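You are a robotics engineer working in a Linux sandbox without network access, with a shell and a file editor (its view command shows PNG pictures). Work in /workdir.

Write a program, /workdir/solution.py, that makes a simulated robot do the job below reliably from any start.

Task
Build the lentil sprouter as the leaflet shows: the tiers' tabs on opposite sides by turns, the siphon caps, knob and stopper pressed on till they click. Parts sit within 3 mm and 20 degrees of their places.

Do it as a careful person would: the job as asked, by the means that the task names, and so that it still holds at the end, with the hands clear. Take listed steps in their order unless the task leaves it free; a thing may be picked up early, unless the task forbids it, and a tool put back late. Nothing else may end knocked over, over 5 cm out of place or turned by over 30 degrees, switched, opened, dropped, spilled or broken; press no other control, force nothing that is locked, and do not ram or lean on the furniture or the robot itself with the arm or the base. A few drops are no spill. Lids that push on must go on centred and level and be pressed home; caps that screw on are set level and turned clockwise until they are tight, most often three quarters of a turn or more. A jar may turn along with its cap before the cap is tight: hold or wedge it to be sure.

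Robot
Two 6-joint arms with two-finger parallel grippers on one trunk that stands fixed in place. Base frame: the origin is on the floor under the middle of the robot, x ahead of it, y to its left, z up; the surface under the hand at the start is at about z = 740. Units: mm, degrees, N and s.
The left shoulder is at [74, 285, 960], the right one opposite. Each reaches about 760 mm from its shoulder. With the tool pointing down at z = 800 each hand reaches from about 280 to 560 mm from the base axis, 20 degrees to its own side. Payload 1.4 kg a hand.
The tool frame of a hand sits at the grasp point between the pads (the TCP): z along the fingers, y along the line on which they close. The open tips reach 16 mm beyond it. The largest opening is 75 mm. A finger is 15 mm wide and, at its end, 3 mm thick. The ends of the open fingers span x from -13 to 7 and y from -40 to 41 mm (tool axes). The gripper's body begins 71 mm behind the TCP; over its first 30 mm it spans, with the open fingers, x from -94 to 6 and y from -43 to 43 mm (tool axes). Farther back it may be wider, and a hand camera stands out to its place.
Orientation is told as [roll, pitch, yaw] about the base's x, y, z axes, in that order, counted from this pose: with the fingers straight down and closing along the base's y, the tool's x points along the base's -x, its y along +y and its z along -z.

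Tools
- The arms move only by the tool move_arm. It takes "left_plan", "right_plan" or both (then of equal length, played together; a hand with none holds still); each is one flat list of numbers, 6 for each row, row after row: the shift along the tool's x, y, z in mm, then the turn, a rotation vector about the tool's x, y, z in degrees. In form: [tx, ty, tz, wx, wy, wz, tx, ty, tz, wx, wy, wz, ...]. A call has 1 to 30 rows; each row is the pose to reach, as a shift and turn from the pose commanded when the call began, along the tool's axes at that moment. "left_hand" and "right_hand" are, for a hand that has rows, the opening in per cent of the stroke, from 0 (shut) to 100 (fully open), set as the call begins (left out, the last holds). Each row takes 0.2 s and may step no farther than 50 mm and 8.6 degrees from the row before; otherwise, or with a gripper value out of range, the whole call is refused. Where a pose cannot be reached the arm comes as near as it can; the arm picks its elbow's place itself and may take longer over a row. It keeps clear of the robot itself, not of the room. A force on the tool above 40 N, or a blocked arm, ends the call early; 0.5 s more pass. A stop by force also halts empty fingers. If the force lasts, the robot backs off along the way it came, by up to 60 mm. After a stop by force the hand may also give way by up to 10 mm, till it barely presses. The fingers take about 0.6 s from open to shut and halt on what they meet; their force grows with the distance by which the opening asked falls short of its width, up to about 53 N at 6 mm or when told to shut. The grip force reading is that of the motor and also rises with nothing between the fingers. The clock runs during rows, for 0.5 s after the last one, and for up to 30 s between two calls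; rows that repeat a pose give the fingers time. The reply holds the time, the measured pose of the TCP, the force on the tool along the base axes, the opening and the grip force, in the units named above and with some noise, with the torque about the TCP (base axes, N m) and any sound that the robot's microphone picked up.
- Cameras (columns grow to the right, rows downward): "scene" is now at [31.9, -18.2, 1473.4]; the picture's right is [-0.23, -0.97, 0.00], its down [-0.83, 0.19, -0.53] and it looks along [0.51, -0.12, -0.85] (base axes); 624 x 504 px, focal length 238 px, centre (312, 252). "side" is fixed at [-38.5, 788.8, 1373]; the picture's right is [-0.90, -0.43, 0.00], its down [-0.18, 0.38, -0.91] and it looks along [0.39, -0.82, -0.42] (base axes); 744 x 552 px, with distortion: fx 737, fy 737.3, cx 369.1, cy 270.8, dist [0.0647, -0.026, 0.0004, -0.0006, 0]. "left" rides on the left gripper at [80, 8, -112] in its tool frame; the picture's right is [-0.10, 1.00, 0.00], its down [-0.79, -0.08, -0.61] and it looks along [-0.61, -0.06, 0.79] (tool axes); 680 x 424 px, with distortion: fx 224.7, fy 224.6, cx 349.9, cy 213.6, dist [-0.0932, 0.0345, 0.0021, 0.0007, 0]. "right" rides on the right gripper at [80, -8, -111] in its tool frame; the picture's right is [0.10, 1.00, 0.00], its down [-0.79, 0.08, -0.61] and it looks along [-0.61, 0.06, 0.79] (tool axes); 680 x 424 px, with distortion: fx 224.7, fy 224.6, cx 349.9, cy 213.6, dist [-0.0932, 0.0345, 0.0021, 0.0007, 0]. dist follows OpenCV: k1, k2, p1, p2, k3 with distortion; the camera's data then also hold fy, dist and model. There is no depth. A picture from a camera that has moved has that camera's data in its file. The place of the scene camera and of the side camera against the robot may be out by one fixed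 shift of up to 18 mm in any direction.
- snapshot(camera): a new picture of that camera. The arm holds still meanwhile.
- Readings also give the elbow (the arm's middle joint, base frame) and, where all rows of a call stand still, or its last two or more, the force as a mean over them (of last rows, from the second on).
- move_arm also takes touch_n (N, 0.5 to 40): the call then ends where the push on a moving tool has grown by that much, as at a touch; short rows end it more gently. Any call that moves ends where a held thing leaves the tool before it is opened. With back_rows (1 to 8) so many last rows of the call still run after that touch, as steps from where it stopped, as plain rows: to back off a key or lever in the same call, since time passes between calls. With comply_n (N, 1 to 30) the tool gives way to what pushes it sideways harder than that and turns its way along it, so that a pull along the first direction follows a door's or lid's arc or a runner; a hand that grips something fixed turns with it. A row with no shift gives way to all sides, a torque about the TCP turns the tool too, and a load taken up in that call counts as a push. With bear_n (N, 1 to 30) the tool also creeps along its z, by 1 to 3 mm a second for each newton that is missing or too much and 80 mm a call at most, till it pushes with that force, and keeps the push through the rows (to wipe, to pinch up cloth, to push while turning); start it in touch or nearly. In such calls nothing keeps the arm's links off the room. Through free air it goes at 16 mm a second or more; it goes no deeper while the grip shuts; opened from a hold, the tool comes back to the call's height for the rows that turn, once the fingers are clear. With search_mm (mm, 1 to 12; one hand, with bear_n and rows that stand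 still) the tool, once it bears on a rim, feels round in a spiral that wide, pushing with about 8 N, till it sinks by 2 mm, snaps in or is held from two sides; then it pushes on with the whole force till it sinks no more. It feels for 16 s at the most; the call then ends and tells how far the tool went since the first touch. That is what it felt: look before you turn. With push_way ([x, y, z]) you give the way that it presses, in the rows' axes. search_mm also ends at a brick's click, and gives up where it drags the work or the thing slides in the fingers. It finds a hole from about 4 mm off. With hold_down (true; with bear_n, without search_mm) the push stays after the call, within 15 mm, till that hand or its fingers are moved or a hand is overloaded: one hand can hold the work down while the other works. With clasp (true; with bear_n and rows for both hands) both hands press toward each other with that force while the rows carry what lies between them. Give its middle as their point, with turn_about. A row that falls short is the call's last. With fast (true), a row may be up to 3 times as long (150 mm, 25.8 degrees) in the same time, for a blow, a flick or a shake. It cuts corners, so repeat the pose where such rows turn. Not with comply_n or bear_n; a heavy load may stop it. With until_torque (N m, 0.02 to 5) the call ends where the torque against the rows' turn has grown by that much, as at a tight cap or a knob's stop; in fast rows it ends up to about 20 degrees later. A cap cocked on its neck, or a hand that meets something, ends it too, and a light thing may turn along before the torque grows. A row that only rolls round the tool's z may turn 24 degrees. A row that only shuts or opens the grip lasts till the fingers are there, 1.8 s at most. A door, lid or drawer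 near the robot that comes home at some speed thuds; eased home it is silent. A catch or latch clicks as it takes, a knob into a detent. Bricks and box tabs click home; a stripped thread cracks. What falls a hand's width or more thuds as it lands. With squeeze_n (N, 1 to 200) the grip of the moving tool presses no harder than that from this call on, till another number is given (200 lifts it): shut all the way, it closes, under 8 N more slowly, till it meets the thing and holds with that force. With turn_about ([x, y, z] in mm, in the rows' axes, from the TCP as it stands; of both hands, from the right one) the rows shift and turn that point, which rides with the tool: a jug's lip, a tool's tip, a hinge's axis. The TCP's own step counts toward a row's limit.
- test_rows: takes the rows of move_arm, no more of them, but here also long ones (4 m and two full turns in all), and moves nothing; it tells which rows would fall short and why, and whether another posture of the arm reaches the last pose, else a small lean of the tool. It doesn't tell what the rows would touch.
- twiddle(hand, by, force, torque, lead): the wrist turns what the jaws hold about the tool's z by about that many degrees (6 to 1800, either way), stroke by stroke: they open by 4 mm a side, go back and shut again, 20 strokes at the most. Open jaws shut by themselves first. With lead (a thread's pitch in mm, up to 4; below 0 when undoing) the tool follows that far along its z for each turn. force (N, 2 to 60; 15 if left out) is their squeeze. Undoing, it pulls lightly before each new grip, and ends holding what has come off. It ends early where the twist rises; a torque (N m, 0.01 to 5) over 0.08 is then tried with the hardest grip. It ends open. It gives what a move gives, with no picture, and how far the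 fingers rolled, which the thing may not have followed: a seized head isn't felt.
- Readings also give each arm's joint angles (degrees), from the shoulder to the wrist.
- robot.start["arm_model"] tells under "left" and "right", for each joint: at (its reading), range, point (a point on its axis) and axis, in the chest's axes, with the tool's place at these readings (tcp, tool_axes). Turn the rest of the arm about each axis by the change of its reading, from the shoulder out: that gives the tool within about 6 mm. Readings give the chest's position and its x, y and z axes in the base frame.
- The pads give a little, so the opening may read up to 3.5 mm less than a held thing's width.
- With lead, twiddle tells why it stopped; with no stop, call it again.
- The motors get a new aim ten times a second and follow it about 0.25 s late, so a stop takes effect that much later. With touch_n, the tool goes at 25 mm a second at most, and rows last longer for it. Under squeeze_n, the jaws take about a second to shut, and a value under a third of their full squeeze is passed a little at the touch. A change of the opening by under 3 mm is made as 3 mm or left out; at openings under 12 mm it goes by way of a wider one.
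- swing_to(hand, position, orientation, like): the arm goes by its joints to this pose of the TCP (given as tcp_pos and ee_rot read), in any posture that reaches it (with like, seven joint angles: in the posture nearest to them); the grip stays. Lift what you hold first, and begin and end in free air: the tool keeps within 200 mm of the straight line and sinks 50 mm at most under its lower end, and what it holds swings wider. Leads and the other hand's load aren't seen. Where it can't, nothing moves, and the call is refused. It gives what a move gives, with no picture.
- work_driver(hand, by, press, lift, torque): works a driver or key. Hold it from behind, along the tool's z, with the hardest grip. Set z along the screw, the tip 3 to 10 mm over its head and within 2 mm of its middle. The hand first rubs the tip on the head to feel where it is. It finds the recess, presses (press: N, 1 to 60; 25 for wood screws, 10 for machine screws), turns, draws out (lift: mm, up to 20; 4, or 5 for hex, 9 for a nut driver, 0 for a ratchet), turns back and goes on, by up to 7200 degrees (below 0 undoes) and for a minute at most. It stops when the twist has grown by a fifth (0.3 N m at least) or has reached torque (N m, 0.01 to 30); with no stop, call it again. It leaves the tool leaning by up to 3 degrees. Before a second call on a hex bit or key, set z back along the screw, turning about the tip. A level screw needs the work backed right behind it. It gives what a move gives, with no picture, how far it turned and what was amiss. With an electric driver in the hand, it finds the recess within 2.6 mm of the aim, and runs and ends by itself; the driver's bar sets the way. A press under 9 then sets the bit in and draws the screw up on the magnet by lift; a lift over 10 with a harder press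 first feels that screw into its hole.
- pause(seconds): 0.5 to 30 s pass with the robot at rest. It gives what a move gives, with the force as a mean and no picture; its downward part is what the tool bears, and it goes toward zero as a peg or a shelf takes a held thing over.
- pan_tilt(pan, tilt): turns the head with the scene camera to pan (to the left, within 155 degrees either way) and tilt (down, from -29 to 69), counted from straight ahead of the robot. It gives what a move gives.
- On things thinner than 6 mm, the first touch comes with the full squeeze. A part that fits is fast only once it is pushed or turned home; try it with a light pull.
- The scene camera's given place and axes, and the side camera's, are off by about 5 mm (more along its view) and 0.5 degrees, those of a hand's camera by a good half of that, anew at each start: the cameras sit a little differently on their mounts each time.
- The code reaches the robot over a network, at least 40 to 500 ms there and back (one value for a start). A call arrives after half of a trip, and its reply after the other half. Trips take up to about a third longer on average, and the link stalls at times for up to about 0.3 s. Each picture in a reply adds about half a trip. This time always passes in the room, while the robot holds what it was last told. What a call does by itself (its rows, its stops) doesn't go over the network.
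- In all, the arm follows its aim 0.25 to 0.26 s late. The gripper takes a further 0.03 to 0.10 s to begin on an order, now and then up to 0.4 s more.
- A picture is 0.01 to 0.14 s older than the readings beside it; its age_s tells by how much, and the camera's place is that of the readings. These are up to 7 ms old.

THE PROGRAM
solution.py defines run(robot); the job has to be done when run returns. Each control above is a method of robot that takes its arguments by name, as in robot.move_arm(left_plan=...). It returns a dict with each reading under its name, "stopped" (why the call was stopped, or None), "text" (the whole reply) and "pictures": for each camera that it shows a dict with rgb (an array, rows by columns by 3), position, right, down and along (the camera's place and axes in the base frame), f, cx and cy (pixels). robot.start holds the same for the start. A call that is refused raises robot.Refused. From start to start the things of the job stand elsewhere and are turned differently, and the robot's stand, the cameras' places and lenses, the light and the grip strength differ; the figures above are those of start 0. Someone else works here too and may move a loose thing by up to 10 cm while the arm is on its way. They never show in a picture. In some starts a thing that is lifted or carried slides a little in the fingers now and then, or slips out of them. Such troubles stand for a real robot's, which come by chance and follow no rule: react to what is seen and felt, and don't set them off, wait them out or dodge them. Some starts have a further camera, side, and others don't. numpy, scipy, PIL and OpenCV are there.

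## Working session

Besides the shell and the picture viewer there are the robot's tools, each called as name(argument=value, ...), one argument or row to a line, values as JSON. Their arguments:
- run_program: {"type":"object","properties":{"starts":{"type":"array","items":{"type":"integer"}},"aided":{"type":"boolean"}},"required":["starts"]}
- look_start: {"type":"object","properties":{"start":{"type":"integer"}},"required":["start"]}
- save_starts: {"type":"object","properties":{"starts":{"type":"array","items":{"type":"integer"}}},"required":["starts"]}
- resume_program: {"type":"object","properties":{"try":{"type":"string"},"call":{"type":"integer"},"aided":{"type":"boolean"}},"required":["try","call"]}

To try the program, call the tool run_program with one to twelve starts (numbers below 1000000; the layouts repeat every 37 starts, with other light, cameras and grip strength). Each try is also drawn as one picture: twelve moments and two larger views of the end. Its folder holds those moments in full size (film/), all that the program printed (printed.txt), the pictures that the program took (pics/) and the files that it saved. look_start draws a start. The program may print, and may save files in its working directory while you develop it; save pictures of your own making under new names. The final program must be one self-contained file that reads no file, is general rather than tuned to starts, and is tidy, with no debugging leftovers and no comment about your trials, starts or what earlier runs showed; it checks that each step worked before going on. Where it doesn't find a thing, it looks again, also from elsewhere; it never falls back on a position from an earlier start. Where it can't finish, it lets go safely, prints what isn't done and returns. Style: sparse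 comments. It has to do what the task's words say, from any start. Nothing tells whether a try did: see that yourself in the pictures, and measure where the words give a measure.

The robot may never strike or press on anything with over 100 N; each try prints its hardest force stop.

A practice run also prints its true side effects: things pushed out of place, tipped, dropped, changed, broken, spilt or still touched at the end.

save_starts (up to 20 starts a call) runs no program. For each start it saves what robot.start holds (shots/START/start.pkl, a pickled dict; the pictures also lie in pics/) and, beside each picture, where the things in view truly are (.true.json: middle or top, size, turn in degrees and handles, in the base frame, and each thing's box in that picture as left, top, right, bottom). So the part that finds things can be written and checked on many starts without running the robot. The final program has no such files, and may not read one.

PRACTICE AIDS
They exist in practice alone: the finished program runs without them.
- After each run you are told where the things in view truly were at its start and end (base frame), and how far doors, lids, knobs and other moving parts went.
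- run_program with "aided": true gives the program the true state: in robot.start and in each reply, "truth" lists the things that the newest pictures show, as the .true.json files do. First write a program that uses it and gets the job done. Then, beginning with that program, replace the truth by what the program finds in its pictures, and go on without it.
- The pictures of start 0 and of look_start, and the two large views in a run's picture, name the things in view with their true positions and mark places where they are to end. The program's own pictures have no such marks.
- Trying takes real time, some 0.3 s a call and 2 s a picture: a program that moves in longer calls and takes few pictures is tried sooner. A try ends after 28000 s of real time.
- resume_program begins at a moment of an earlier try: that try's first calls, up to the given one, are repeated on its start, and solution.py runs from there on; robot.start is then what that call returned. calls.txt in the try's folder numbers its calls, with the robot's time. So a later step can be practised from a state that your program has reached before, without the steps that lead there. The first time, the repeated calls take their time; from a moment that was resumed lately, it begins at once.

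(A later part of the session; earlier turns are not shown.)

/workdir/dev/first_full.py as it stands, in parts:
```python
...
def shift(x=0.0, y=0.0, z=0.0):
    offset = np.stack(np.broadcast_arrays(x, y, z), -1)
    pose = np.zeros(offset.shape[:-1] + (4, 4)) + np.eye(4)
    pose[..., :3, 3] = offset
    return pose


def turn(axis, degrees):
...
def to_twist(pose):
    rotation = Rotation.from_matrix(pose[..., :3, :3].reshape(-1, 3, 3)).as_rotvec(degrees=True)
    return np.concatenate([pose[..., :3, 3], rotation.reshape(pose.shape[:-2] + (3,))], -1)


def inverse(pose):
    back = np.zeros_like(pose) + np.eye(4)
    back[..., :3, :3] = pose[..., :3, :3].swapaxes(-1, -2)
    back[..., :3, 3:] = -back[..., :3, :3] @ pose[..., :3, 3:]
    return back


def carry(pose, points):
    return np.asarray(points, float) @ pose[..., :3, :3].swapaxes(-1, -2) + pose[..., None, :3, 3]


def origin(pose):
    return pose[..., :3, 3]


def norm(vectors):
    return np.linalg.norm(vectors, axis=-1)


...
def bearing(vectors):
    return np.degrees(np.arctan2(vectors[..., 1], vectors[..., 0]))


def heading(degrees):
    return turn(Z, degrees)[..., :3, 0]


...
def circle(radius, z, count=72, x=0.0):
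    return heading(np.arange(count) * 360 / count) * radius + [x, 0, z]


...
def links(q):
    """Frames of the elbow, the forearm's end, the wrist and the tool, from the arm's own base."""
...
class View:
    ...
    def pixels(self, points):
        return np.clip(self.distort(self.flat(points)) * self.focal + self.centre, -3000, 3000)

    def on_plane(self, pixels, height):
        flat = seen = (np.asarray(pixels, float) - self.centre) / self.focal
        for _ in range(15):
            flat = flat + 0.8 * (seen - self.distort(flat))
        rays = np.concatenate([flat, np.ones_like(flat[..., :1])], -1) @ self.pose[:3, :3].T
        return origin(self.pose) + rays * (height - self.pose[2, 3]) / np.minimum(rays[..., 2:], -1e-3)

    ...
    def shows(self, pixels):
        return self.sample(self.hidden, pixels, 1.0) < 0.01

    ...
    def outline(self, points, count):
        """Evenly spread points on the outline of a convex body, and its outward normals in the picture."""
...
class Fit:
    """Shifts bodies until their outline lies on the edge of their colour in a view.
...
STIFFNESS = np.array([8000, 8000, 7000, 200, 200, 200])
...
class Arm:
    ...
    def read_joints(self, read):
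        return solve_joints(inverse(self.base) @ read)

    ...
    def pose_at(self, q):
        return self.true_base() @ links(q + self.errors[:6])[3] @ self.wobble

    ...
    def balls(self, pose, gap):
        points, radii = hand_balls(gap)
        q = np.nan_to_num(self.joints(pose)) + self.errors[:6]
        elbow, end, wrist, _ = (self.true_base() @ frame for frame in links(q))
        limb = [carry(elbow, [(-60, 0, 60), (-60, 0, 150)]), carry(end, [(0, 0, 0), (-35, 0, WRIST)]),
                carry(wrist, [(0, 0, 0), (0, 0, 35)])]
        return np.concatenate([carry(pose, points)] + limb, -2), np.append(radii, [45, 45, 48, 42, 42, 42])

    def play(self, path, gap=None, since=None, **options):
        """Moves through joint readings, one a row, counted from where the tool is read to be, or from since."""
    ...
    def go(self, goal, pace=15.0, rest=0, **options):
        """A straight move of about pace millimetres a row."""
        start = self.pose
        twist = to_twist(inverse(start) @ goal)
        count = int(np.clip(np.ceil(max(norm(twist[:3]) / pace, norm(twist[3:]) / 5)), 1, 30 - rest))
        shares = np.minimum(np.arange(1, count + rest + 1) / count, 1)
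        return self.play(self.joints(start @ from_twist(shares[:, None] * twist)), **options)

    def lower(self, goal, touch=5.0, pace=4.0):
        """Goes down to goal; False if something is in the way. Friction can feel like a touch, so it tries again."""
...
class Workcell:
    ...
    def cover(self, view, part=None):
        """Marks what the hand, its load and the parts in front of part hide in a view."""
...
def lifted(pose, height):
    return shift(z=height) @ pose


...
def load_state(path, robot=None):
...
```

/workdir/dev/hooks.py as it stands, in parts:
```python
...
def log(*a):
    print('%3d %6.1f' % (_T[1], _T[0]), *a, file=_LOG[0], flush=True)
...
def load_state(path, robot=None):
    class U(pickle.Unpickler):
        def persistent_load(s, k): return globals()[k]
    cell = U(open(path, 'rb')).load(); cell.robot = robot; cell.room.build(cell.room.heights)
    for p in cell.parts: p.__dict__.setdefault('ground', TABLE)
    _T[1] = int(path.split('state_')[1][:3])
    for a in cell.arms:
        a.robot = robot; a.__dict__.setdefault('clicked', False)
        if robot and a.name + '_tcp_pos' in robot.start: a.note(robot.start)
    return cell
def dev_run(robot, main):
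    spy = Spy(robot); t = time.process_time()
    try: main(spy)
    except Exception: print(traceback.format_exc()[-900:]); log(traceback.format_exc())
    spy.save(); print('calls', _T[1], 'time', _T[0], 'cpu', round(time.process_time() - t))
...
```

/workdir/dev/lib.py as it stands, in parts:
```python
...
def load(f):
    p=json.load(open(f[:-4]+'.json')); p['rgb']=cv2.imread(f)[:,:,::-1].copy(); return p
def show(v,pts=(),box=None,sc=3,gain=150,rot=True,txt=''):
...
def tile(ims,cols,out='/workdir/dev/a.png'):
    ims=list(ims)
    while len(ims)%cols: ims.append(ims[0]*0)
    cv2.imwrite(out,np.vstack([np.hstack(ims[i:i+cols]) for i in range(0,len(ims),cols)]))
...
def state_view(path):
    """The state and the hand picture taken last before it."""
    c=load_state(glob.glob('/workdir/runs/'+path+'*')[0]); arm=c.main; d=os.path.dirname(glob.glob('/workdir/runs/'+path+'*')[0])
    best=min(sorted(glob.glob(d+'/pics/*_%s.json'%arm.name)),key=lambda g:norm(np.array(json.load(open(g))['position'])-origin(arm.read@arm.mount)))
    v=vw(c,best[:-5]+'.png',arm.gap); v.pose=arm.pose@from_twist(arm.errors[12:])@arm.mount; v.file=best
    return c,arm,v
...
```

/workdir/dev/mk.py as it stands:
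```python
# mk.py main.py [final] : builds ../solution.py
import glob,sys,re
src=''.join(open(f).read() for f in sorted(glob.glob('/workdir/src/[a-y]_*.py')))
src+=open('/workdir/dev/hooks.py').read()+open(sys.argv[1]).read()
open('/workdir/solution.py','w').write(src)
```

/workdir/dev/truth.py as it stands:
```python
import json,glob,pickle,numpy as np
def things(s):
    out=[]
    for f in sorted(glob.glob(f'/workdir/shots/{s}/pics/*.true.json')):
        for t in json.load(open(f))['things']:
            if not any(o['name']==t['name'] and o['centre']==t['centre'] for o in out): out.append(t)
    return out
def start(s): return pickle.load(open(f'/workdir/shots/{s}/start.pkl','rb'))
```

View /workdir/dev/a.png

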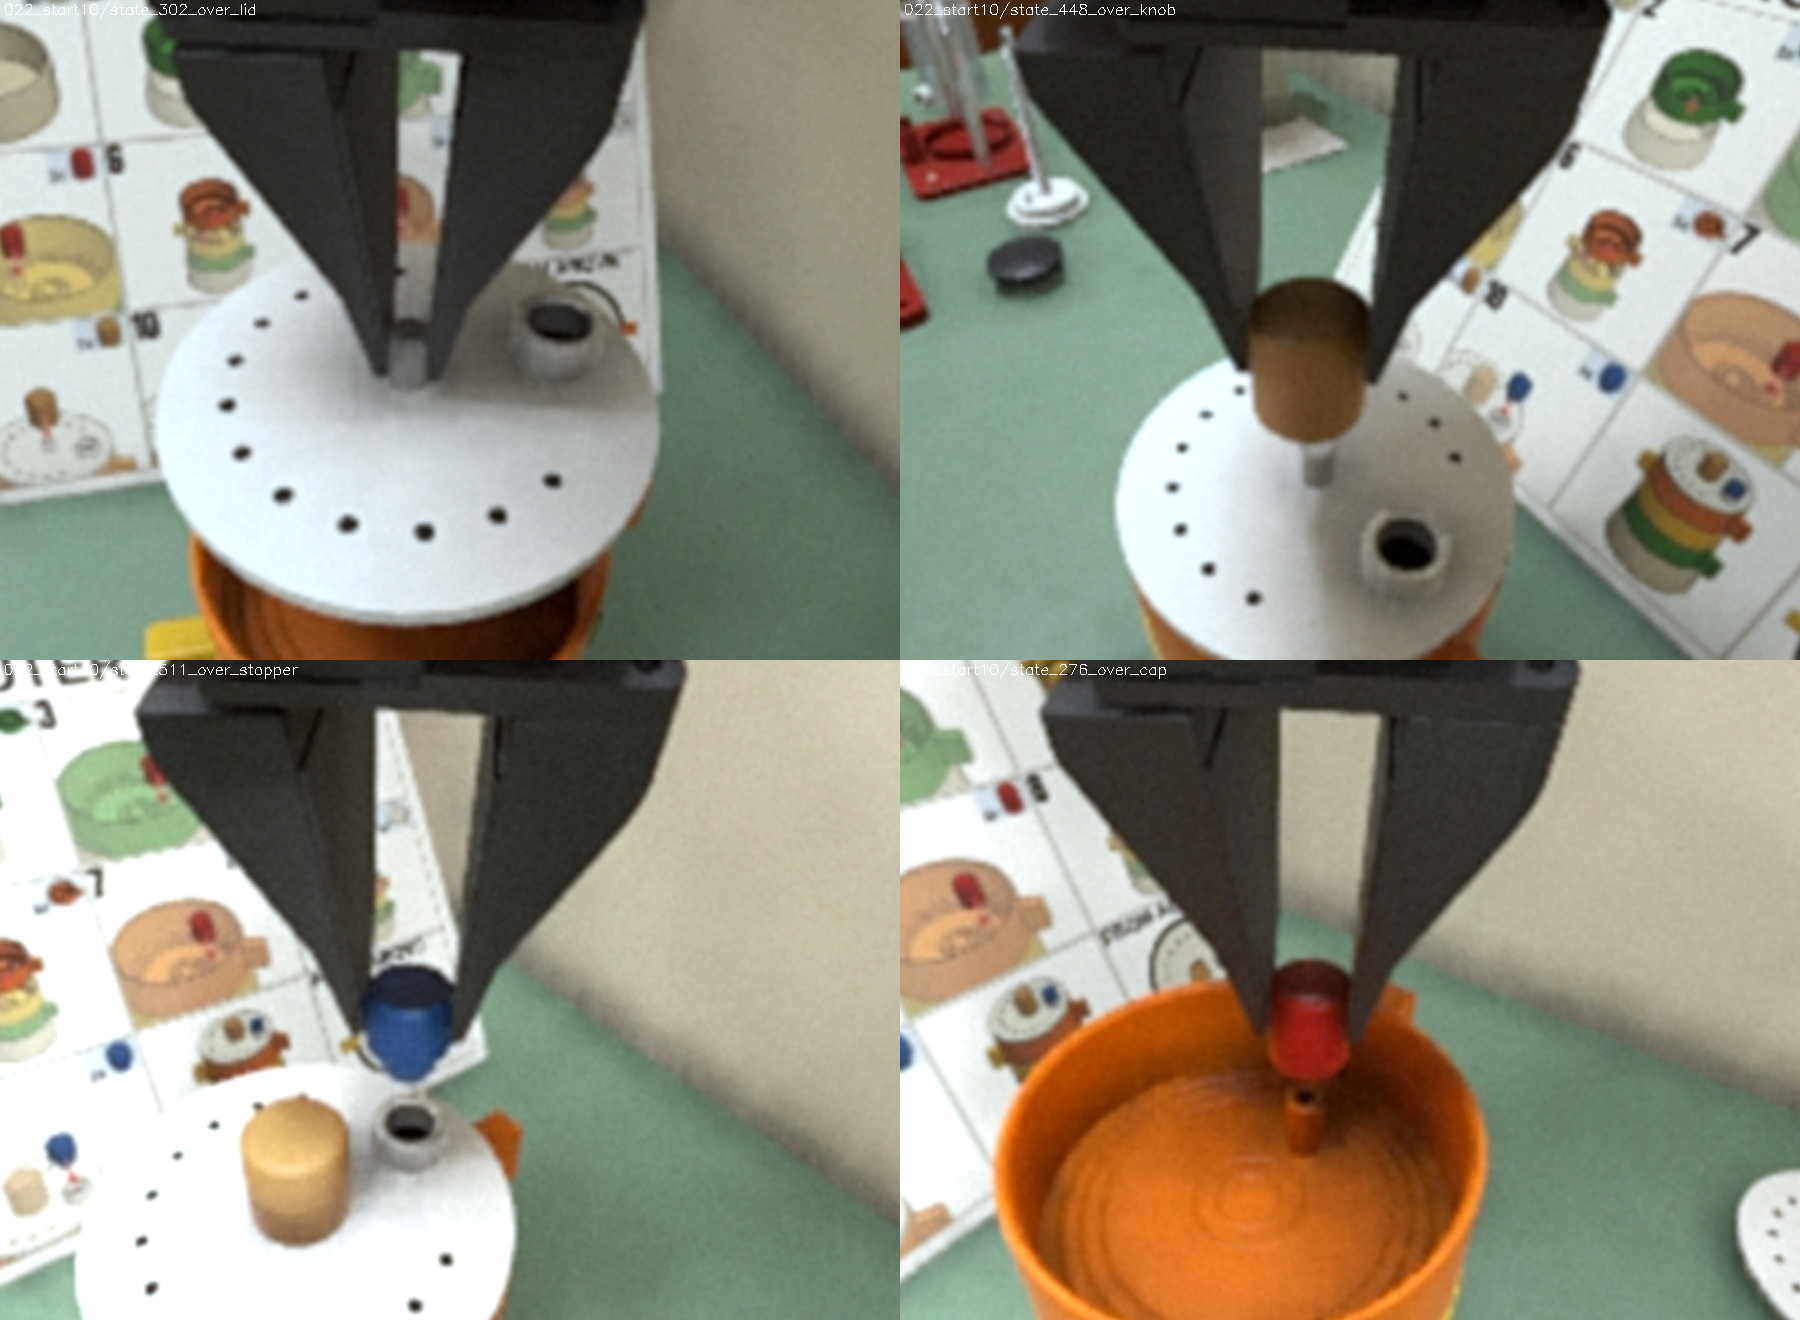

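```bash
cd /workdir/dev; cat > t2.py <<'E'
exec(open('lib.py').read())
from scipy.optimize import least_squares
def blobs(v,pose):
    light=v.rgb.mean(-1); bg=cv2.morphologyEx(cv2.GaussianBlur(light,(0,0),0.7),cv2.MORPH_CLOSE,np.ones((11,11)))
    dark=np.clip(1-light/bg,0,1)
    lab,n=ndimage.label(cv2.GaussianBlur(dark,(0,0),0.7)>0.2)
    out=[]
    for k in range(1,n+1):
        m=lab==k
        if m.sum()>90: continue
        m=ndimage.binary_dilation(m); w=np.maximum(dark-0.08,0)*m; cy,cx=ndimage.center_of_mass(w)
        p=v.on_plane(np.array([cx,cy]),pose[2,3]+10); l=carry(inverse(pose),[p])[0]
        if 35<norm(l[:2])<50 and abs(bearing(l))>40: out.append((cx,cy,norm(l[:2]),bearing(l)%360,w.sum()))
    return np.array(sorted(out,key=lambda o:o[3]))
for s in ('022_start10/state_302_over_lid','022_start10/state_448_over_knob','022_start10/state_511_over_stopper'):
    c,arm,v=state_view(s)
    pose=c.lid.pose if c.lid.mark else shift(*origin(arm.pose@arm.grip)-[0,0,3.5])@turn(Z,bearing((arm.pose@arm.grip)[:3,0]))
    print(blobs(v,pose))
E
python t2.py
```

```text
[[356.91 219.08  41.95  79.07   5.4 ]
 [362.87 221.84  46.32  85.04   9.61]
 [389.04 211.12  40.87 117.74   4.97]
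 [402.29 201.82  40.32 137.98   5.51]
 [411.2  189.34  39.84 158.32   7.94]
 [413.82 174.51  39.36 178.72  11.42]
 [409.   158.55  39.29 199.35  13.2 ]
 [395.24 144.47  39.13 219.7   16.97]
 [373.6  134.83  39.1  240.39  18.85]
 [348.09 132.2   39.33 260.9   20.34]
 [323.7  137.73  39.51 281.48  17.47]
 [305.4  149.32  39.88 301.83  14.36]]
[[304.62 157.11  40.49  64.86   5.39]
 [311.41 168.59  40.94  84.38   4.1 ]
 [322.   177.46  41.2  104.02   2.99]
 [331.66 186.68  47.32 121.85   8.7 ]
 [376.43 179.39  41.03 182.1    3.57]
 [387.62 171.38  40.74 201.76   4.12]
 [395.56 160.41  40.47 221.58   5.05]
 [398.76 147.14  40.13 241.59   5.9 ]
 [396.11 133.05  39.83 261.57   7.72]
 [386.81 119.91  39.51 281.89   9.33]
 [371.71 110.17  39.36 302.26  10.81]]
[[403.56 160.87  41.46  83.14   2.12]
 [418.26 154.49  41.46 102.89   5.24]
 [430.41 144.41  40.91 122.46   5.13]
 [439.03 131.21  40.34 142.37   6.58]
 [442.46 115.92  39.84 162.49   8.44]
 [439.08 100.27  39.34 182.75  10.74]
 [428.11  86.67  38.92 203.34  13.28]
 [410.51  77.99  38.72 224.09  14.26]
 [389.05  76.52  38.66 244.92  14.26]
 [367.93  82.55  38.83 265.74  13.91]
 [351.24  94.37  39.18 286.22  11.91]
 [340.94 109.71  39.61 306.9    9.41]]
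```

```bash
cd /workdir/dev; cat x10.py; ls ../runs/023_start10; head -c 1200 ../runs/023_start10/out.txt; cat t6.py | head -40
```

```text
def main(robot):
    c = Builder(robot); rng = np.random.default_rng(0); out = []
    for arm in c.arms:
        n = 0
        while n < 110:
            p = np.array([rng.uniform(200, 380), rng.uniform(-100, 480) * arm.side, rng.uniform(755, 900)])
            yaw = bearing(p - origin(arm.base)) + rng.uniform(-100, 100); lean = rng.uniform(-30, 50)
            pose = tool_pose(p, yaw, lean)
            if arm.room(pose) < 0: continue
            pts, rad = arm.balls(pose, 30)
            d = (norm(np.maximum(np.abs(pts - PLATFORM[0]) - PLATFORM[1], 0)) - rad).min()
            if not -15 < d < 70: continue
            n += 1
            q = np.linspace(arm.q, arm.joints(lifted(pose, 0)), 4)[-1:]
            rows = to_twist(inverse(arm.read) @ arm.base @ links(q)[3])
            try:
                r = robot.test_rows(**{arm.name + '_plan': rows.round(3).ravel().tolist()})
                t = r['text']
            except robot.Refused as e: t = 'REFUSED ' + str(e)
            out.append((arm.name, q[0], d, t))
    pickle.dump(out, open('probe.pkl', 'wb'))
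def run(robot): dev_run(robot, main)
calls.pkl
calls.txt
film
film.png
out.txt
pics
printed.txt
probe.pkl
solution.py
exec(open('lib.py').read())
c=load_state(glob.glob('../runs/016_start2/state_033*')[0]); arm=c.arms[0]
v=vw(c,'../runs/016_start2/pics/041_right.png',arm.gap); v.pose=arm.pose@from_twist(arm.errors[12:])@arm.mount
part=arm.held; c.cover(v,part)
b=carry(arm.pose@arm.grip,TIER.body)
o=v.outline(b,160)[0]; px=v.pixels(o)
ob=v.outline(c.bowl.body(),100)[0]
cv2.imwrite('a.png',show(v,[o[v.shows(px)],ob],sc=2,gain=130))
```

```bash
cd /workdir/dev; cat > t6.py <<'E'
exec(open('lib.py').read())
import collections
c=load_state(glob.glob('../runs/022_start10/state_015*')[0])
P=pickle.load(open('../runs/023_start10/probe.pkl','rb'))
print(P[0][3][:400])
D=[]
for name,q,d,t in P:
    arm=[a for a in c.arms if a.name==name][0]; arm.errors=np.zeros(18); arm.wobble=np.eye(4)
    pts,rad=arm.balls(arm.pose_at(q),30)
    D.append((pts*[1,arm.side,1],rad,"body" in t,q,t))
print(collections.Counter([''.join(ch for ch in d[4][-120:] if not ch.isdigit()) for d in D]).most_common(6))
y=np.array([d[2] for d in D]); pts=np.array([d[0] for d in D]); rad=D[0][1]; Q=np.array([d[3] for d in D])
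def clear(x1,y1,z0,z1,rb,zb):
    lo=np.array([-100,-y1,z0]); hi=np.array([x1,y1,z1])
    a=norm(np.maximum(np.maximum(lo-pts,pts-hi),0))
    b=np.hypot(np.maximum(norm(pts[...,:2]-[60,300])-rb,0),np.maximum(pts[...,2]-zb,0))
    return (np.minimum(a,b)-rad).min(1)
res=[]
for x1 in (160,170,180,190):
  for y1 in (415,430,445):
    for z0 in (855,820,740):
      for z1 in (895,905):
        for rb,zb in ((0,0),(50,960),(65,960),(80,960),(95,960)):
            cl=clear(x1,y1,z0,z1,rb,zb); m=np.sort(cl[y])[-2]
            res.append(((cl[~y]<=m).sum(),round(m,1),round(cl[y].max(),1),x1,y1,z0,z1,rb,zb))
print(y.sum(),len(y))
for r in sorted(res)[:12]: print(r)
cl=clear(*sorted(res)[0][3:]); 
for k in np.argsort(-cl*y)[:8]: print(round(cl[k],1),Q[k],pts[k][np.argmin(norm(pts[k]-[60,300,900])-rad)])
E
python t6.py
```

```text
right hand would fall short: row 1 (row 1: the arm would meet the other arm; short by 151.0 mm and 29.0 degrees; no clear posture reaches the last pose from here)
[('every row is in reach', 151), (' the arm would meet the other arm; short by . mm and . degrees; no clear posture reaches the last pose from here)', 20), ('posture reaches the last pose from here; it does with the tool turned by [-., ., -.] degrees about the base axes)', 6), ('r posture reaches the last pose from here; it does with the tool turned by [., ., .] degrees about the base axes)', 5), ("he arm would meet the robot's body; short by . mm and . degrees; another posture of the arm reaches the last pose)", 5), ('osture reaches the last pose from here; it does with the tool turned by [-., ., -.] degrees about the base axes)', 4)]
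25 220
(np.int64(35), np.float64(-2.3), np.float64(7.4), 180, 445, 855, 895, 80, 960)
(np.int64(35), np.float64(-2.3), np.float64(7.4), 180, 445, 855, 895, 95, 960)
(np.int64(37), np.float64(-3.8), np.float64(7.4), 180, 445, 855, 905, 80, 960)
(np.int64(37), np.float64(-3.8), np.float64(7.4), 180, 445, 855, 905, 95, 960)
(np.int64(39), np.float64(-7.0), np.float64(7.4), 190, 445, 855, 905, 95, 960)
(np.int64(39), np.float64(-2.3), np.float64(7.4), 180, 445, 740, 895, 80, 960)
(np.int64(39), np.float64(-2.3), np.float64(7.4), 180, 445, 740, 895, 95, 960)
(np.int64(39), np.float64(-2.3), np.float64(7.4), 180, 445, 820, 895, 80, 960)
(np.int64(39), np.float64(-2.3), np.float64(7.4), 180, 445, 820, 895, 95, 960)
(np.int64(41), np.float64(-3.8), np.float64(7.4), 180, 445, 740, 905, 80, 960)
(np.int64(41), np.float64(-3.8), np.float64(7.4), 180, 445, 740, 905, 95, 960)
(np.int64(41), np.float64(-3.8), np.float64(7.4), 180, 445, 820, 905, 80, 960)
7.4 [ 66.6   16.69 130.06  43.72 102.91 -50.37] [220.3  418.03 960.49]
41.2 [ 53.13  39.99 105.34  45.69 123.5  109.43] [301.69  85.78 874.51]
10.0 [-35.72  -0.85 140.4   37.31  92.17  34.67] [188.92 316.28 947.52]
22.0 [  5.62  -9.96 152.3   -6.5   81.51  -8.64] [221.97 284.72 885.31]
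29.5 [ 42.72  -3.21 130.38  53.18  91.33 -75.2 ] [225.48 184.28 967.71]
52.3 [ 37.88  25.13 106.1   47.6   90.64  29.  ] [217.03 112.23 959.15]
46.9 [ 50.96  34.64  92.03  55.09 126.57  92.96] [ 220.01  102.69 1189.48]
-3.2 [ 65.02  18.02 113.22  32.04  80.36 -29.13] [204.87  93.41 937.22]
```

```bash
cd /workdir; awk '$1>=449 && $1<=497' runs/022_start10/out.txt | grep -e play -e poke | sed -e 's/play right//' -e "s/None//g" -e 's/\[\]//' | cut -c1-175
```

```text
449  680.7    3 {} -> [ 511.55 -194.99  960.47] err [-0.39 -1.18 -3.05  0.04 -0.38 -0.07] F [ 0.1 -0.9  1.2] gap 24.5   
450  681.8    2 {} -> [ 510.46 -193.84  949.13] err [ 1.27  0.64  3.08 -0.29  0.01 -0.18] F [2.7 0.3 0.6] gap 24.5   
451  682.8    1 {} -> [ 511.59 -192.89  950.39] err [-1.48  0.34 -1.1  -0.12 -0.19 -0.27] F [ 0.   0.7 -0.6] gap 24.5   
452  684.6    11 {'touch_n': 4} -> [ 512.48 -193.02  944.4 ] err [ -5.69  -0.87 -13.89  -0.19  -0.19  -0.17] F [-2.6 -1.3 -1.4] gap 24.5 stopped in row 5 (right hand): the for
453  685.7    8 {'touch_n': 4} -> [ 512.48 -192.73  945.05] err [ -6.1   -0.69 -14.51  -0.01  -0.48   0.12] F [-2.2 -0.7 -0.3] gap 24.5 stopped in row 2 (right hand): the forc
453  685.7 poke [0. 0. 0.] [ 1.54  1.41 -0.36]
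455  686.9    1 {} -> [ 513.1  -192.81  954.16] err [-0.28 -0.49  0.36  0.07  0.1  -0.1 ] F [-2.8 -1.2 -1. ] gap 24.5   
456  687.9    1 {} -> [ 510.99 -193.16  955.5 ] err [-0.29  0.34  2.09 -0.01  0.02  0.11] F [ 1.1  1.4 -0.3] gap 24.5   
457  688.8    1 {} -> [ 509.36 -194.02  953.24] err [ 0.64  0.83 -1.01 -0.18  0.23  0.2 ] F [2.7 0.8 0.6] gap 24.5   
458  689.8    1 {} -> [ 509.65 -194.15  948.78] err [ 0.79  0.56 -0.1   0.11  0.11 -0.18] F [1.3 1.8 0.1] gap 24.5   
459  691.6    10 {'touch_n': 4} -> [ 510.75 -193.8   944.33] err [ -4.36  -0.51 -14.29   0.21  -0.19  -0.17] F [-1.5 -0.6 -0.1] gap 24.5 stopped in row 5 (right hand): the for
460  693.0    8 {'touch_n': 4} -> [ 510.76 -193.4   943.46] err [ -4.39  -0.22 -13.36   0.01  -0.19  -0.17] F [-1.4  0.2 -0.1] gap 24.5 stopped in row 3 (right hand): the forc
460  693.0 poke [-0.5  0.   0. ] [-0.26  0.61 -1.96]
462  694.3    1 {} -> [ 511.56 -194.14  954.54] err [-0.02 -1.11 -0.11  0.1  -0.2   0.01] F [-1.9 -0.6 -0.8] gap 24.5   
463  695.2    1 {} -> [ 511.35 -195.01  957.46] err [-0.18  0.48 -0.05  0.13 -0.29 -0.07] F [-0.7  0.  -0.7] gap 24.5   
464  696.1    1 {} -> [ 512.14 -195.65  953.47] err [-0.49 -0.55 -0.85 -0.01  0.51  0.09] F [0.8 0.5 0.2] gap 24.5   
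465  697.1    1 {} -> [ 510.11 -195.93  946.96] err [ 1.86  0.82  1.54 -0.11  0.41  0.1 ] F [ 3.3  0.4 -0.1] gap 24.5   
466  698.5    9 {'touch_n': 4} -> [ 510.09 -196.52  945.03] err [ -2.57  -0.19 -15.47  -0.01   0.31   0.1 ] F [1.7 0.5 1.9] gap 24.5 stopped in row 3 (right hand): the force o
467  699.8    8 {'touch_n': 4} -> [ 510.09 -196.42  944.92] err [ -2.61  -0.12 -15.35  -0.01   0.21   0.1 ] F [-1.2 -0.6 -0.9] gap 24.5 stopped in row 3 (right hand): the forc
467  699.8 poke [ 0.5 -1.5  0. ] [-1.09 -2.53 -0.52]
469  701.1    1 {} -> [ 511.92 -196.22  954.96] err [-1.5  -1.2  -0.14  0.3  -0.4   0.01] F [-2.4 -0.8 -0.4] gap 24.5   
470  702.1    1 {} -> [ 511.74 -195.51  957.  ] err [ 0.42 -0.48  0.33  0.03 -0.09 -0.08] F [-1.1 -0.5 -1.1] gap 24.5   
471  703.0    1 {} -> [ 510.64 -195.02  952.34] err [ 0.71  0.65 -0.1  -0.17  0.21 -0.09] F [1.7 0.  0.2] gap 24.5   
472  704.0    1 {} -> [ 511.04 -194.75  949.65] err [ 0.03  0.52 -0.72 -0.17  0.31 -0.09] F [ 1.2 -0.2  0. ] gap 24.5   
473  705.8    11 {'touch_n': 4} -> [ 512.07 -193.51  944.13] err [ -5.39   0.16 -13.71  -0.3    0.01  -0.18] F [-2.7 -0.8 -1.1] gap 24.5 stopped in row 6 (right hand): the for
474  707.1    8 {'touch_n': 4} -> [ 512.36 -193.9   943.79] err [ -5.21  -0.32 -13.43  -0.17  -0.29  -0.07] F [-1.8 -0.2 -0.7] gap 24.5 stopped in row 3 (right hand): the forc
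474  707.1 poke [ 0.5 -1.   0. ] [ 1.3   0.21 -1.63]
476  708.4    1 {} -> [ 512.87 -194.25  954.27] err [-0.05 -0.62  0.15  0.1  -0.2   0.01] F [-0.8  0.2 -0.4] gap 24.5   
477  709.4    1 {} -> [ 509.76 -194.21  955.61] err [ 0.55  0.48  1.73 -0.09  0.11 -0.18] F [-0.3  0.8  0.1] gap 24.5   
478  710.3    1 {} -> [ 508.63 -194.99  951.68] err [ 1.57  0.72  0.39 -0.31  0.42  0.1 ] F [2.5 0.  0.7] gap 24.5   
479  711.3    1 {} -> [ 510.25 -194.15  950.15] err [-0.67  0.06 -1.12  0.14 -0.19 -0.08] F [ 1.9  1.  -0.1] gap 24.5   
480  713.1    11 {'touch_n': 4} -> [ 510.35 -193.48  943.03] err [ -4.63   0.02 -12.87   0.04  -0.48  -0.07] F [-0.7  0.  -0.3] gap 24.5 stopped in row 6 (right hand): the for
481  714.4    7 {'touch_n': 4} -> [ 510.84 -194.11  941.91] err [ -4.21  -0.72 -11.83   0.32  -0.37   0.22] F [0.7 0.  0.7] gap 24.5 stopped in row 3 (right hand): the force o
482  715.7    7 {'touch_n': 4} -> [ 511.46 -193.43  943.83] err [ -5.63  -0.75 -13.39   0.29  -0.18   0.11] F [-1.1  0.  -1.6] gap 24.5 stopped in row 3 (right hand): the forc
482  715.7 poke [-1.  -0.5  0. ] [ 0.53  0.49 -1.59]
484  717.0    1 {} -> [ 511.38 -193.28  954.33] err [-0.03  0.16  0.09 -0.   -0.1   0.  ] F [-2.6 -0.7 -0.7] gap 24.5   
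485  718.0    1 {} -> [ 510.35 -194.72  958.25] err [-0.23 -0.39 -0.82  0.32 -0.08  0.21] F [-2.6 -0.5 -0.7] gap 24.5   
486  718.9    1 {} -> [ 508.72 -195.39  951.71] err [ 1.79  0.37  0.34 -0.31  0.72  0.09] F [1.4 0.2 0.7] gap 24.5   
487  719.9    1 {} -> [ 509.82 -195.13  947.92] err [ 0.95 -0.24  0.82 -0.04  0.22  0.  ] F [ 1.4  0.1 -1.1] gap 24.5   
488  722.7    10 {'touch_n': 4} -> [ 511.22 -194.34  933.13] err [-1.85 -0.86 -3.34  0.21 -0.19 -0.17] F [-1.8 -0.6 -0.4] gap 24.5 stopped in row 10 (right hand): the force on
489  724.0    2 {'touch_n': 4} -> [ 511.03 -193.95  933.01] err [-1.98 -0.44 -3.21  0.28 -0.29 -0.27] F [-2.  -0.2 -0.6] gap 24.5 stopped in row 2 (right hand): the force on t
489  724.0 poke [-1.  -0.5  0. ] [  0.15  -0.   -12.41]
491  725.3    1 {} -> [ 511.21 -194.84  931.56] err [-2.48 -2.42 -1.55  0.35 -0.59  0.06] F [1.2 0.2 7.2] gap 24.5   
492  726.3    1 {} -> [ 510.51 -194.73  930.83] err [-3.94 -2.7  -3.6   0.69 -1.1  -0.  ] F [2.5 0.5 9.8] gap 24.5   
493  727.2    1 {} -> [ 510.8  -194.84  930.12] err [-5.68 -3.83 -4.8   0.94 -1.6  -0.06] F [ 1.  -0.2 11.6] gap 24.5   
494  728.2    1 {} -> [ 510.71 -194.54  929.76] err [-7.52 -4.38 -6.3   1.09 -1.8  -0.13] F [-1.1 -0.1  9.8] gap 24.5   
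495  729.1    1 {} -> [ 510.31 -194.34  928.65] err [-8.82 -4.76 -6.87  1.3  -2.2  -0.29] F [ 0.3 -0.5 14.4] gap 24.5  snap 
496  730.9    5 {} -> [ 511.12 -194.44  930.36] err [-0.92 -0.72 -1.48 -0.07 -0.1   0.1 ] F [-2.5 -0.7  0.7] gap 24.5   
497  732.6    4 {'right_hand': 53.333333333333336} -> [ 510.41 -194.35  929.25] err [ 0.69  0.62  0.92  0.1   0.1  -0.  ] F [ 0.9 -0.2  0.3] gap 39.5   
```

```bash
cd /workdir/dev; cat > x11.py <<'E'
def lead(arm, q, force):
    levers = np.degrees((origin(arm.pose_at(q + 0.01 * np.eye(6))) - origin(arm.pose_at(q))) / 0.01)
    return q + np.asarray(force) @ levers.T / STIFFNESS
def wiggle(arm, down, side_, n=16):
    q = arm.q; F = np.vstack([[0, 0, -down / 2], [0, 0, -down], circle(side_, -down, 8), circle(side_, -down, 8)[::-1][:n-8], [0,0,-down]])
    aims = lead(arm, q, F)
    stopped = arm.play(aims)
    z = arm.pose[2, 3]
    commanded = arm.read if stopped else arm.base @ links(aims[-1])[3]
    log('wiggle F', arm.force)
    arm.play(np.linspace(arm.read_joints(commanded), arm.q, 3)[1:], since=commanded)
def main(robot):
    c = load_state(STATE, robot); arm = c.main; entry = c.entry; rng = np.random.default_rng(1)
    for k in range(14):
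        off = CENTRE + heading(k * 137.0) * (0.5 + 0.15 * k)
        goal = shift(*off) @ entry @ inverse(arm.grip)
        for height in (12, 7, 3.5):
            if height < arm.pose[2, 3] - goal[2, 3] + 4: arm.go(lifted(goal, height), 6)
        arm.lower(lifted(goal, -DEPTH), 4, 2)
        out = [origin(arm.pose @ arm.grip - entry) - CENTRE]
        if out[-1][2] > -3.5:
            arm.lower(shift(z=-DEPTH - 2 - out[-1][2]) @ arm.pose, 10, 2); out.append(origin(arm.pose @ arm.grip - entry) - CENTRE)
        if out[-1][2] > -3.5:
            wiggle(arm, 7, 3.5); out.append(origin(arm.pose @ arm.grip - entry) - CENTRE)
            arm.lower(shift(z=-DEPTH - out[-1][2]) @ arm.pose, 4, 2); out.append(origin(arm.pose @ arm.grip - entry) - CENTRE)
        log('RES %.1f' % norm(out[0][:2]), *out, arm.clicked)
        if arm.clicked: break
        arm.go(lifted(arm.pose, 9 - out[-1][2]), 5)
STATE, CENTRE, DEPTH = '/workdir/runs/022_start10/state_448_over_knob.pkl', np.array([0.1, -0.1, 0]), 7
def run(robot): dev_run(robot, main)
E
python - <<'E'
import re
s=open('/workdir/dev/hooks.py').read()
s=s.replace("a.robot = robot; a.__dict__.setdefault('clicked', False)","a.robot = robot; a.clicked = False")
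open('/workdir/dev/hooks.py','w').write(s)
E
python mk.py x11.py; sed -n 446,450p ../runs/022_start10/calls.txt | cut -c1-150
```

```text
446 673.6 s move_arm
447 678.8 s move_arm
448 679.0 s snapshot
449 680.7 s move_arm
450 681.8 s move_arm
```

resume_program(
  try="022_start10",
  call=448,
)

```text
start 10: the program ran to its end; ended at 824 s after 101 calls; force stops 0; side effects: sprouter knob is still touched; picture: runs/024_start10/film.png
truly, at the start (base frame, mm): sprouter catch bowl middle [508.0, -189.0, 765.0], turned -89.0 degrees; green sprouting tier middle [540.0, -360.0, 761.0], turned -9.0 degrees; yellow sprouting tier middle [373.0, 36.0, 761.0], turned 41.0 degrees; orange sprouting tier middle [535.0, -17.0, 761.0], turned 11.0 degrees; sprouter lid middle [328.0, -393.0, 752.0], turned -152.0 degrees; siphon cap middle [348.0, -115.0, 749.0], turned -3.0 degrees; siphon cap middle [360.0, -194.0, 751.0], turned -66.0 degrees; siphon cap middle [429.0, -278.0, 749.0], turned -156.0 degrees; wooden lid knob middle [292.0, -126.0, 754.0], turned 167.0 degrees; filler stopper middle [282.0, -216.0, 752.0], turned -148.0 degrees; vent cap middle [307.0, 188.0, 748.0], turned -89.0 degrees; stuffer crosshead middle [401.0, 250.0, 751.0], turned -85.0 degrees; hand wheel middle [497.0, 186.0, 752.0], turned -89.0 degrees; wing nut middle [310.0, 328.0, 750.0], turned -59.0 degrees; stuffer piston middle [541.0, 282.0, 822.0], turned -149.0 degrees
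truly, at the end (base frame, mm): sprouter catch bowl middle [508.0, -189.0, 765.0], turned -89.0 degrees; green sprouting tier middle [510.0, -199.0, 805.0], turned -82.0 degrees; yellow sprouting tier middle [507.0, -180.0, 841.0], turned 107.0 degrees; orange sprouting tier middle [515.0, -199.0, 877.0], turned -60.0 degrees; sprouter lid middle [509.0, -191.0, 904.0], turned -48.0 degrees; siphon cap middle [502.0, -166.0, 841.0], turned 171.0 degrees; siphon cap middle [512.0, -213.0, 805.0], turned 61.0 degrees; siphon cap middle [522.0, -211.0, 877.0], turned 43.0 degrees; wooden lid knob middle [510.0, -191.0, 940.0], turned -105.0 degrees; filler stopper middle [282.0, -216.0, 752.0], turned -148.0 degrees; leaflet middle [757.0, -185.0, 873.0], turned -89.0 degrees; wing nut middle [309.0, 413.0, 750.0], turned -119.0 degrees; wing nut middle [310.0, 328.0, 750.0], turned -59.0 degrees; stuffing nozzle middle [339.0, 514.0, 751.0], turned -89.0 degrees; vent cap middle [307.0, 188.0, 748.0], turned -89.0 degrees; stuffer crosshead middle [401.0, 250.0, 751.0], turned -85.0 degrees
calls 549 time 824.2 cpu 1
```

```bash
cd /workdir; grep RES runs/024_start10/out.txt; grep -c . runs/024_start10/out.txt
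```

```text
457  693.6 RES 1.0 [ 0.62  0.8  -1.33] [ 0.3   1.82 -2.32] [-2.13 -1.5  -7.93] [-1.09 -1.66 -5.93] False
463  701.1 RES 1.7 [-1.51  0.69 -7.23] False
470  710.1 RES 0.6 [-0.28 -0.49 -4.76] False
475  716.1 RES 1.1 [ 0.72  0.9  -7.11] False
480  722.4 RES 0.7 [-0.67  0.21 -7.38] False
485  728.8 RES 1.7 [ 1.41 -0.88 -8.43] False
491  736.3 RES 1.4 [-1.05  0.98 -7.08] False
496  742.6 RES 1.5 [ 0.46 -1.47 -6.67] False
502  750.3 RES 1.9 [ 1.13  1.57 -8.86] False
512  766.1 RES 2.1 [-1.53  1.43 -0.74] [-1.53  1.14 -1.1 ] [-3.86  1.49 -6.62] [-3.76  1.49 -6.52] False
522  782.0 RES 1.9 [ 0.99 -1.62 -0.54] [ 0.8  -1.56 -0.42] [-1.32 -0.94 -7.34] [-1.22 -0.95 -7.24] False
532  798.0 RES 3.1 [ 2.1   2.33 -0.27] [ 1.72  1.55 -0.61] [-3.06  1.46 -7.01] [-2.93  1.5  -7.01] False
539  807.6 RES 1.0 [-0.66 -0.72 -2.15] [-1.66  0.28 -7.43] False
548  822.6 RES 2.4 [ 1.88 -1.47 -0.01] [ 1.76 -0.96 -0.39] [-1.28 -1.71 -5.76] [-2.29 -1.64 -7.84] False
120
```

```bash
cd /workdir/dev; cat > t1.py <<'E'
exec(open('lib.py').read())
ims=[]
for s in ('022_start10/state_448_over_knob','022_start10/state_511_over_stopper','022_start10/state_276_over_cap','022_start10/state_185_over_cap','022_start10/state_054_over_cap'):
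    c,arm,v=state_view(s); part=arm.held; pose=arm.pose@arm.grip
    c.cover(v,part)
    o=v.outline(carry(pose,part.kind.body),60)[0]
    fit=Fit(v,[carry(pose,part.kind.body)],part.colour,(3,3,0.5),(8,5,2.5,2.5),60)
    print(s,fit.shift@arm.pose[:3,:3],fit.quality,fit.shown,to_twist(arm.grip))
    ims.append(show(v,[o[v.shows(v.pixels(o))],o[~v.shows(v.pixels(o))]],box=(v.pixels(origin(pose@shift(z=12))),70,70),sc=8,txt=s))
tile(ims,3)
import truth
for t in truth.things(10):
    if any(k in t['name'] for k in ('knob','stopper','siphon','lid')): print(t['name'],t['size'])
E
python t1.py
```

```text
022_start10/state_448_over_knob [-0.5   0.04  0.25] 1.0 0.5333333333333333 [   4.92    0.     28.65  -56.67 -155.54    7.71]
022_start10/state_511_over_stopper [-0.72 -0.14  0.53] 0.8571428571428571 0.4666666666666667 [   5.76   -0.     28.38  -80.96 -140.32   14.16]
022_start10/state_276_over_cap [ 0.26 -0.53  0.14] 1.0 0.43333333333333335 [  4.13  -0.    26.26 136.65 -95.67 -24.14]
022_start10/state_185_over_cap [-0.26 -1.33  0.1 ] 0.3333333333333333 0.45 [   3.95    0.     25.43  -43.85 -164.31    4.11]
022_start10/state_054_over_cap [ 0.98  2.19 -0.11] 0.42857142857142855 0.4666666666666667 [   3.      0.     24.67  -72.84 -154.79    6.52]
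sprouter lid [110.0, 110.0, 24.0]
siphon cap [18.0, 18.0, 22.0]
siphon cap [18.0, 18.0, 22.0]
siphon cap [18.0, 18.0, 22.0]
wooden lid knob [26.0, 26.0, 28.0]
filler stopper [21.0, 21.0, 23.0]
```

View /workdir/dev/a.png

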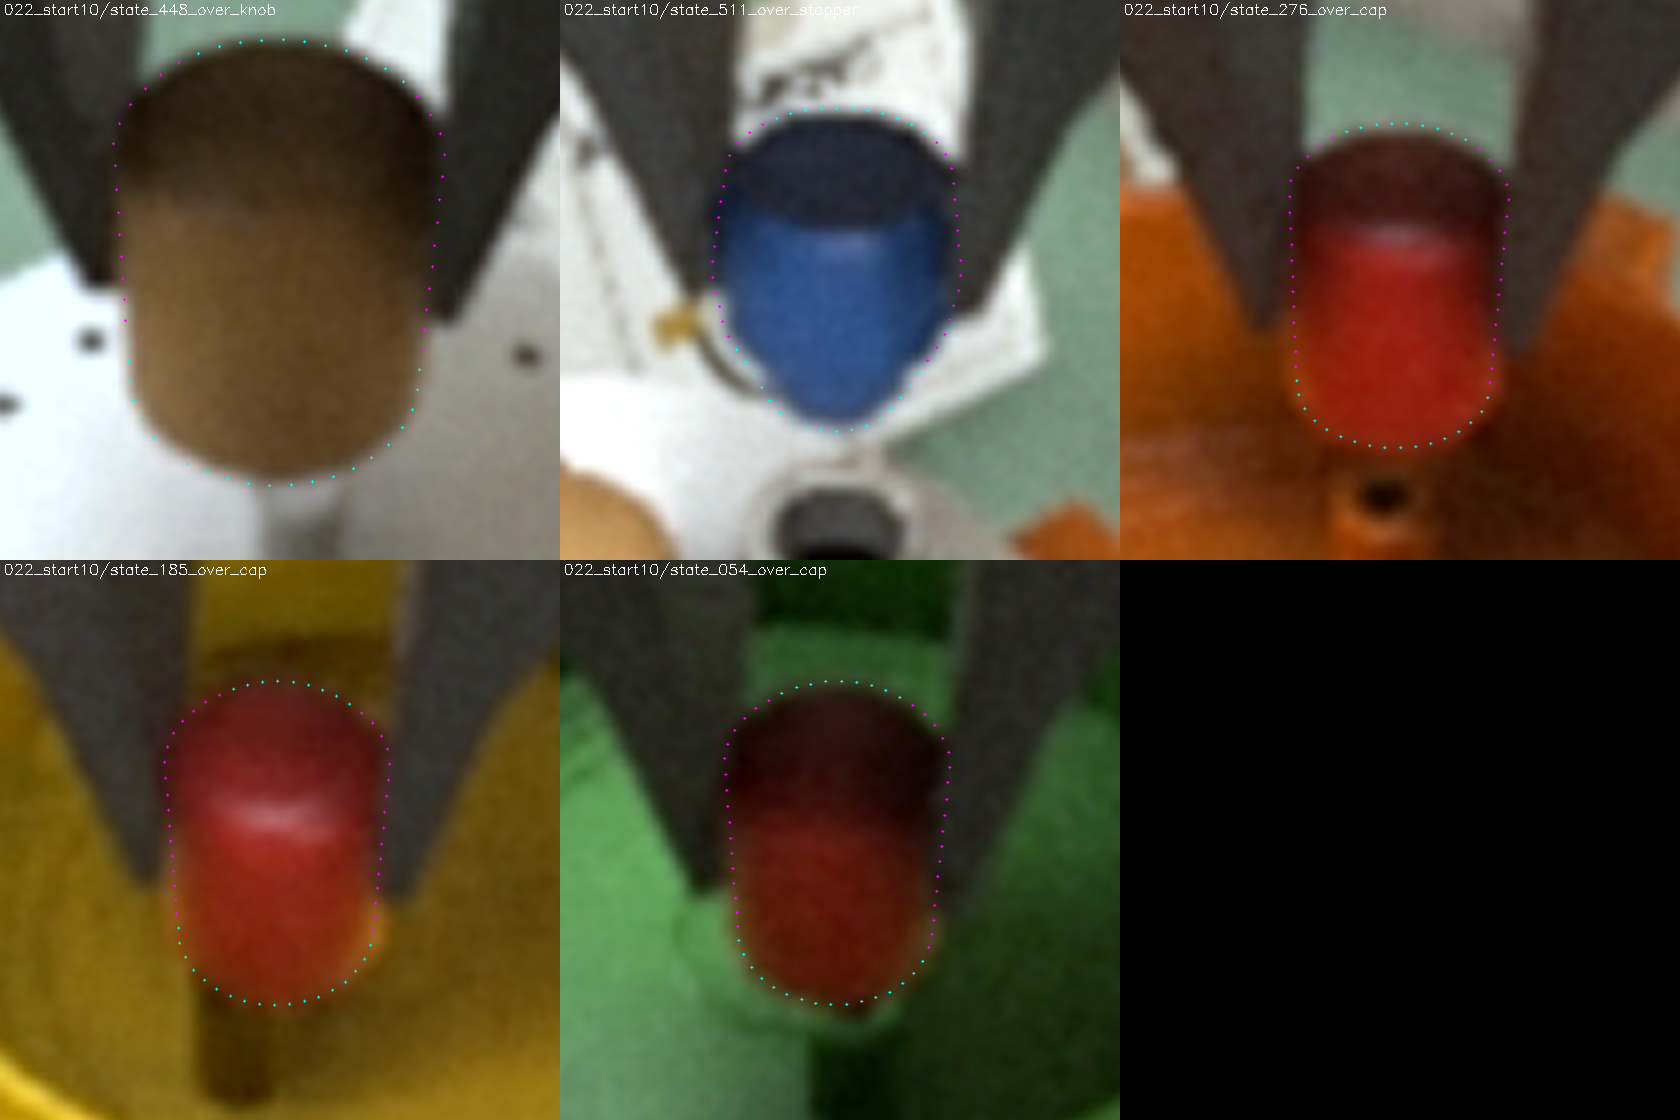

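```bash
cd /workdir; grep TRUTH runs/022_start10/out.txt | grep -e tier -e 'sprouter lid' | awk '{print $1,$4,$5,$6,$7,$8,$9,$10,$11,$12,$13,$14}' | awk '{k=$0; sub(/^[0-9]+ /,"",k); if(!(k in s)){s[k]=1; print}}' | cut -c1-100 | tail -32
```

```text
35 green sprouting tier [ 508. -189. 806.] yaw -90.0 tilt 1
40 green sprouting tier [ 509. -190. 805.] yaw -90.0 tilt 0
87 yellow sprouting tier [ 510. -191. 842.] yaw 90.0 tilt 0
92 yellow sprouting tier [ 509. -191. 841.] yaw 90.0 tilt 0
218 orange sprouting tier [ 509.65 -191.01 877. ] yaw -88.0 tilt
308 orange sprouting tier [ 510.65 -191.01 877. ] yaw -88.0 tilt
308 sprouter lid [ 512. -190. 906.] yaw -89.0 tilt 1 [892.0,
315 sprouter lid [ 510. -191. 905.] yaw -90.0 tilt 1 [892.0,
322 sprouter lid [ 510. -190. 905.] yaw -90.0 tilt 1 [892.0,
329 sprouter lid [ 511. -192. 904.] yaw -90.0 tilt 0 [892.0,
335 orange sprouting tier [ 509.65 -192.01 877. ] yaw -88.0 tilt
335 sprouter lid [ 511. -192. 905.] yaw -90.0 tilt 1 [892.0,
342 sprouter lid [ 515. -193. 910.] yaw -91.0 tilt 2 [895.0,
349 orange sprouting tier [ 510.83 -190. 877. ] yaw -89.0 tilt
349 sprouter lid [ 512. -190. 905.] yaw -91.0 tilt 1 [892.0,
356 sprouter lid [ 513. -194. 909.] yaw -91.0 tilt 2 [894.0,
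363 sprouter lid [ 511. -191. 905.] yaw -92.0 tilt 1 [892.0,
370 sprouter lid [ 512. -190. 905.] yaw -92.0 tilt 1 [892.0,
377 sprouter lid [ 515. -190. 911.] yaw -92.0 tilt 1 [897.0,
384 orange sprouting tier [ 509.83 -191. 877. ] yaw -89.0 tilt
384 sprouter lid [ 509. -191. 904.] yaw -92.0 tilt 0 [892.0,
392 orange sprouting tier [ 508.83 -192. 877. ] yaw -89.0 tilt
392 sprouter lid [ 510. -193. 906.] yaw -92.0 tilt 0 [894.0,
398 sprouter lid [ 513. -189. 911.] yaw -92.0 tilt 1 [898.0,
405 sprouter lid [ 356. -350. 752.] yaw 176.0 tilt 0 [740.0,
430 orange sprouting tier [ 509.83 -190. 877. ] yaw -89.0 tilt
430 sprouter lid [ 510. -189. 904.] yaw -87.0 tilt 0 [892.0,
435 sprouter lid [ 510. -190. 904.] yaw -87.0 tilt 0 [892.0,
490 sprouter lid [ 511. -191. 904.] yaw -87.0 tilt 0 [892.0,
565 sprouter lid [ 510. -191. 904.] yaw -87.0 tilt 0 [892.0,
```

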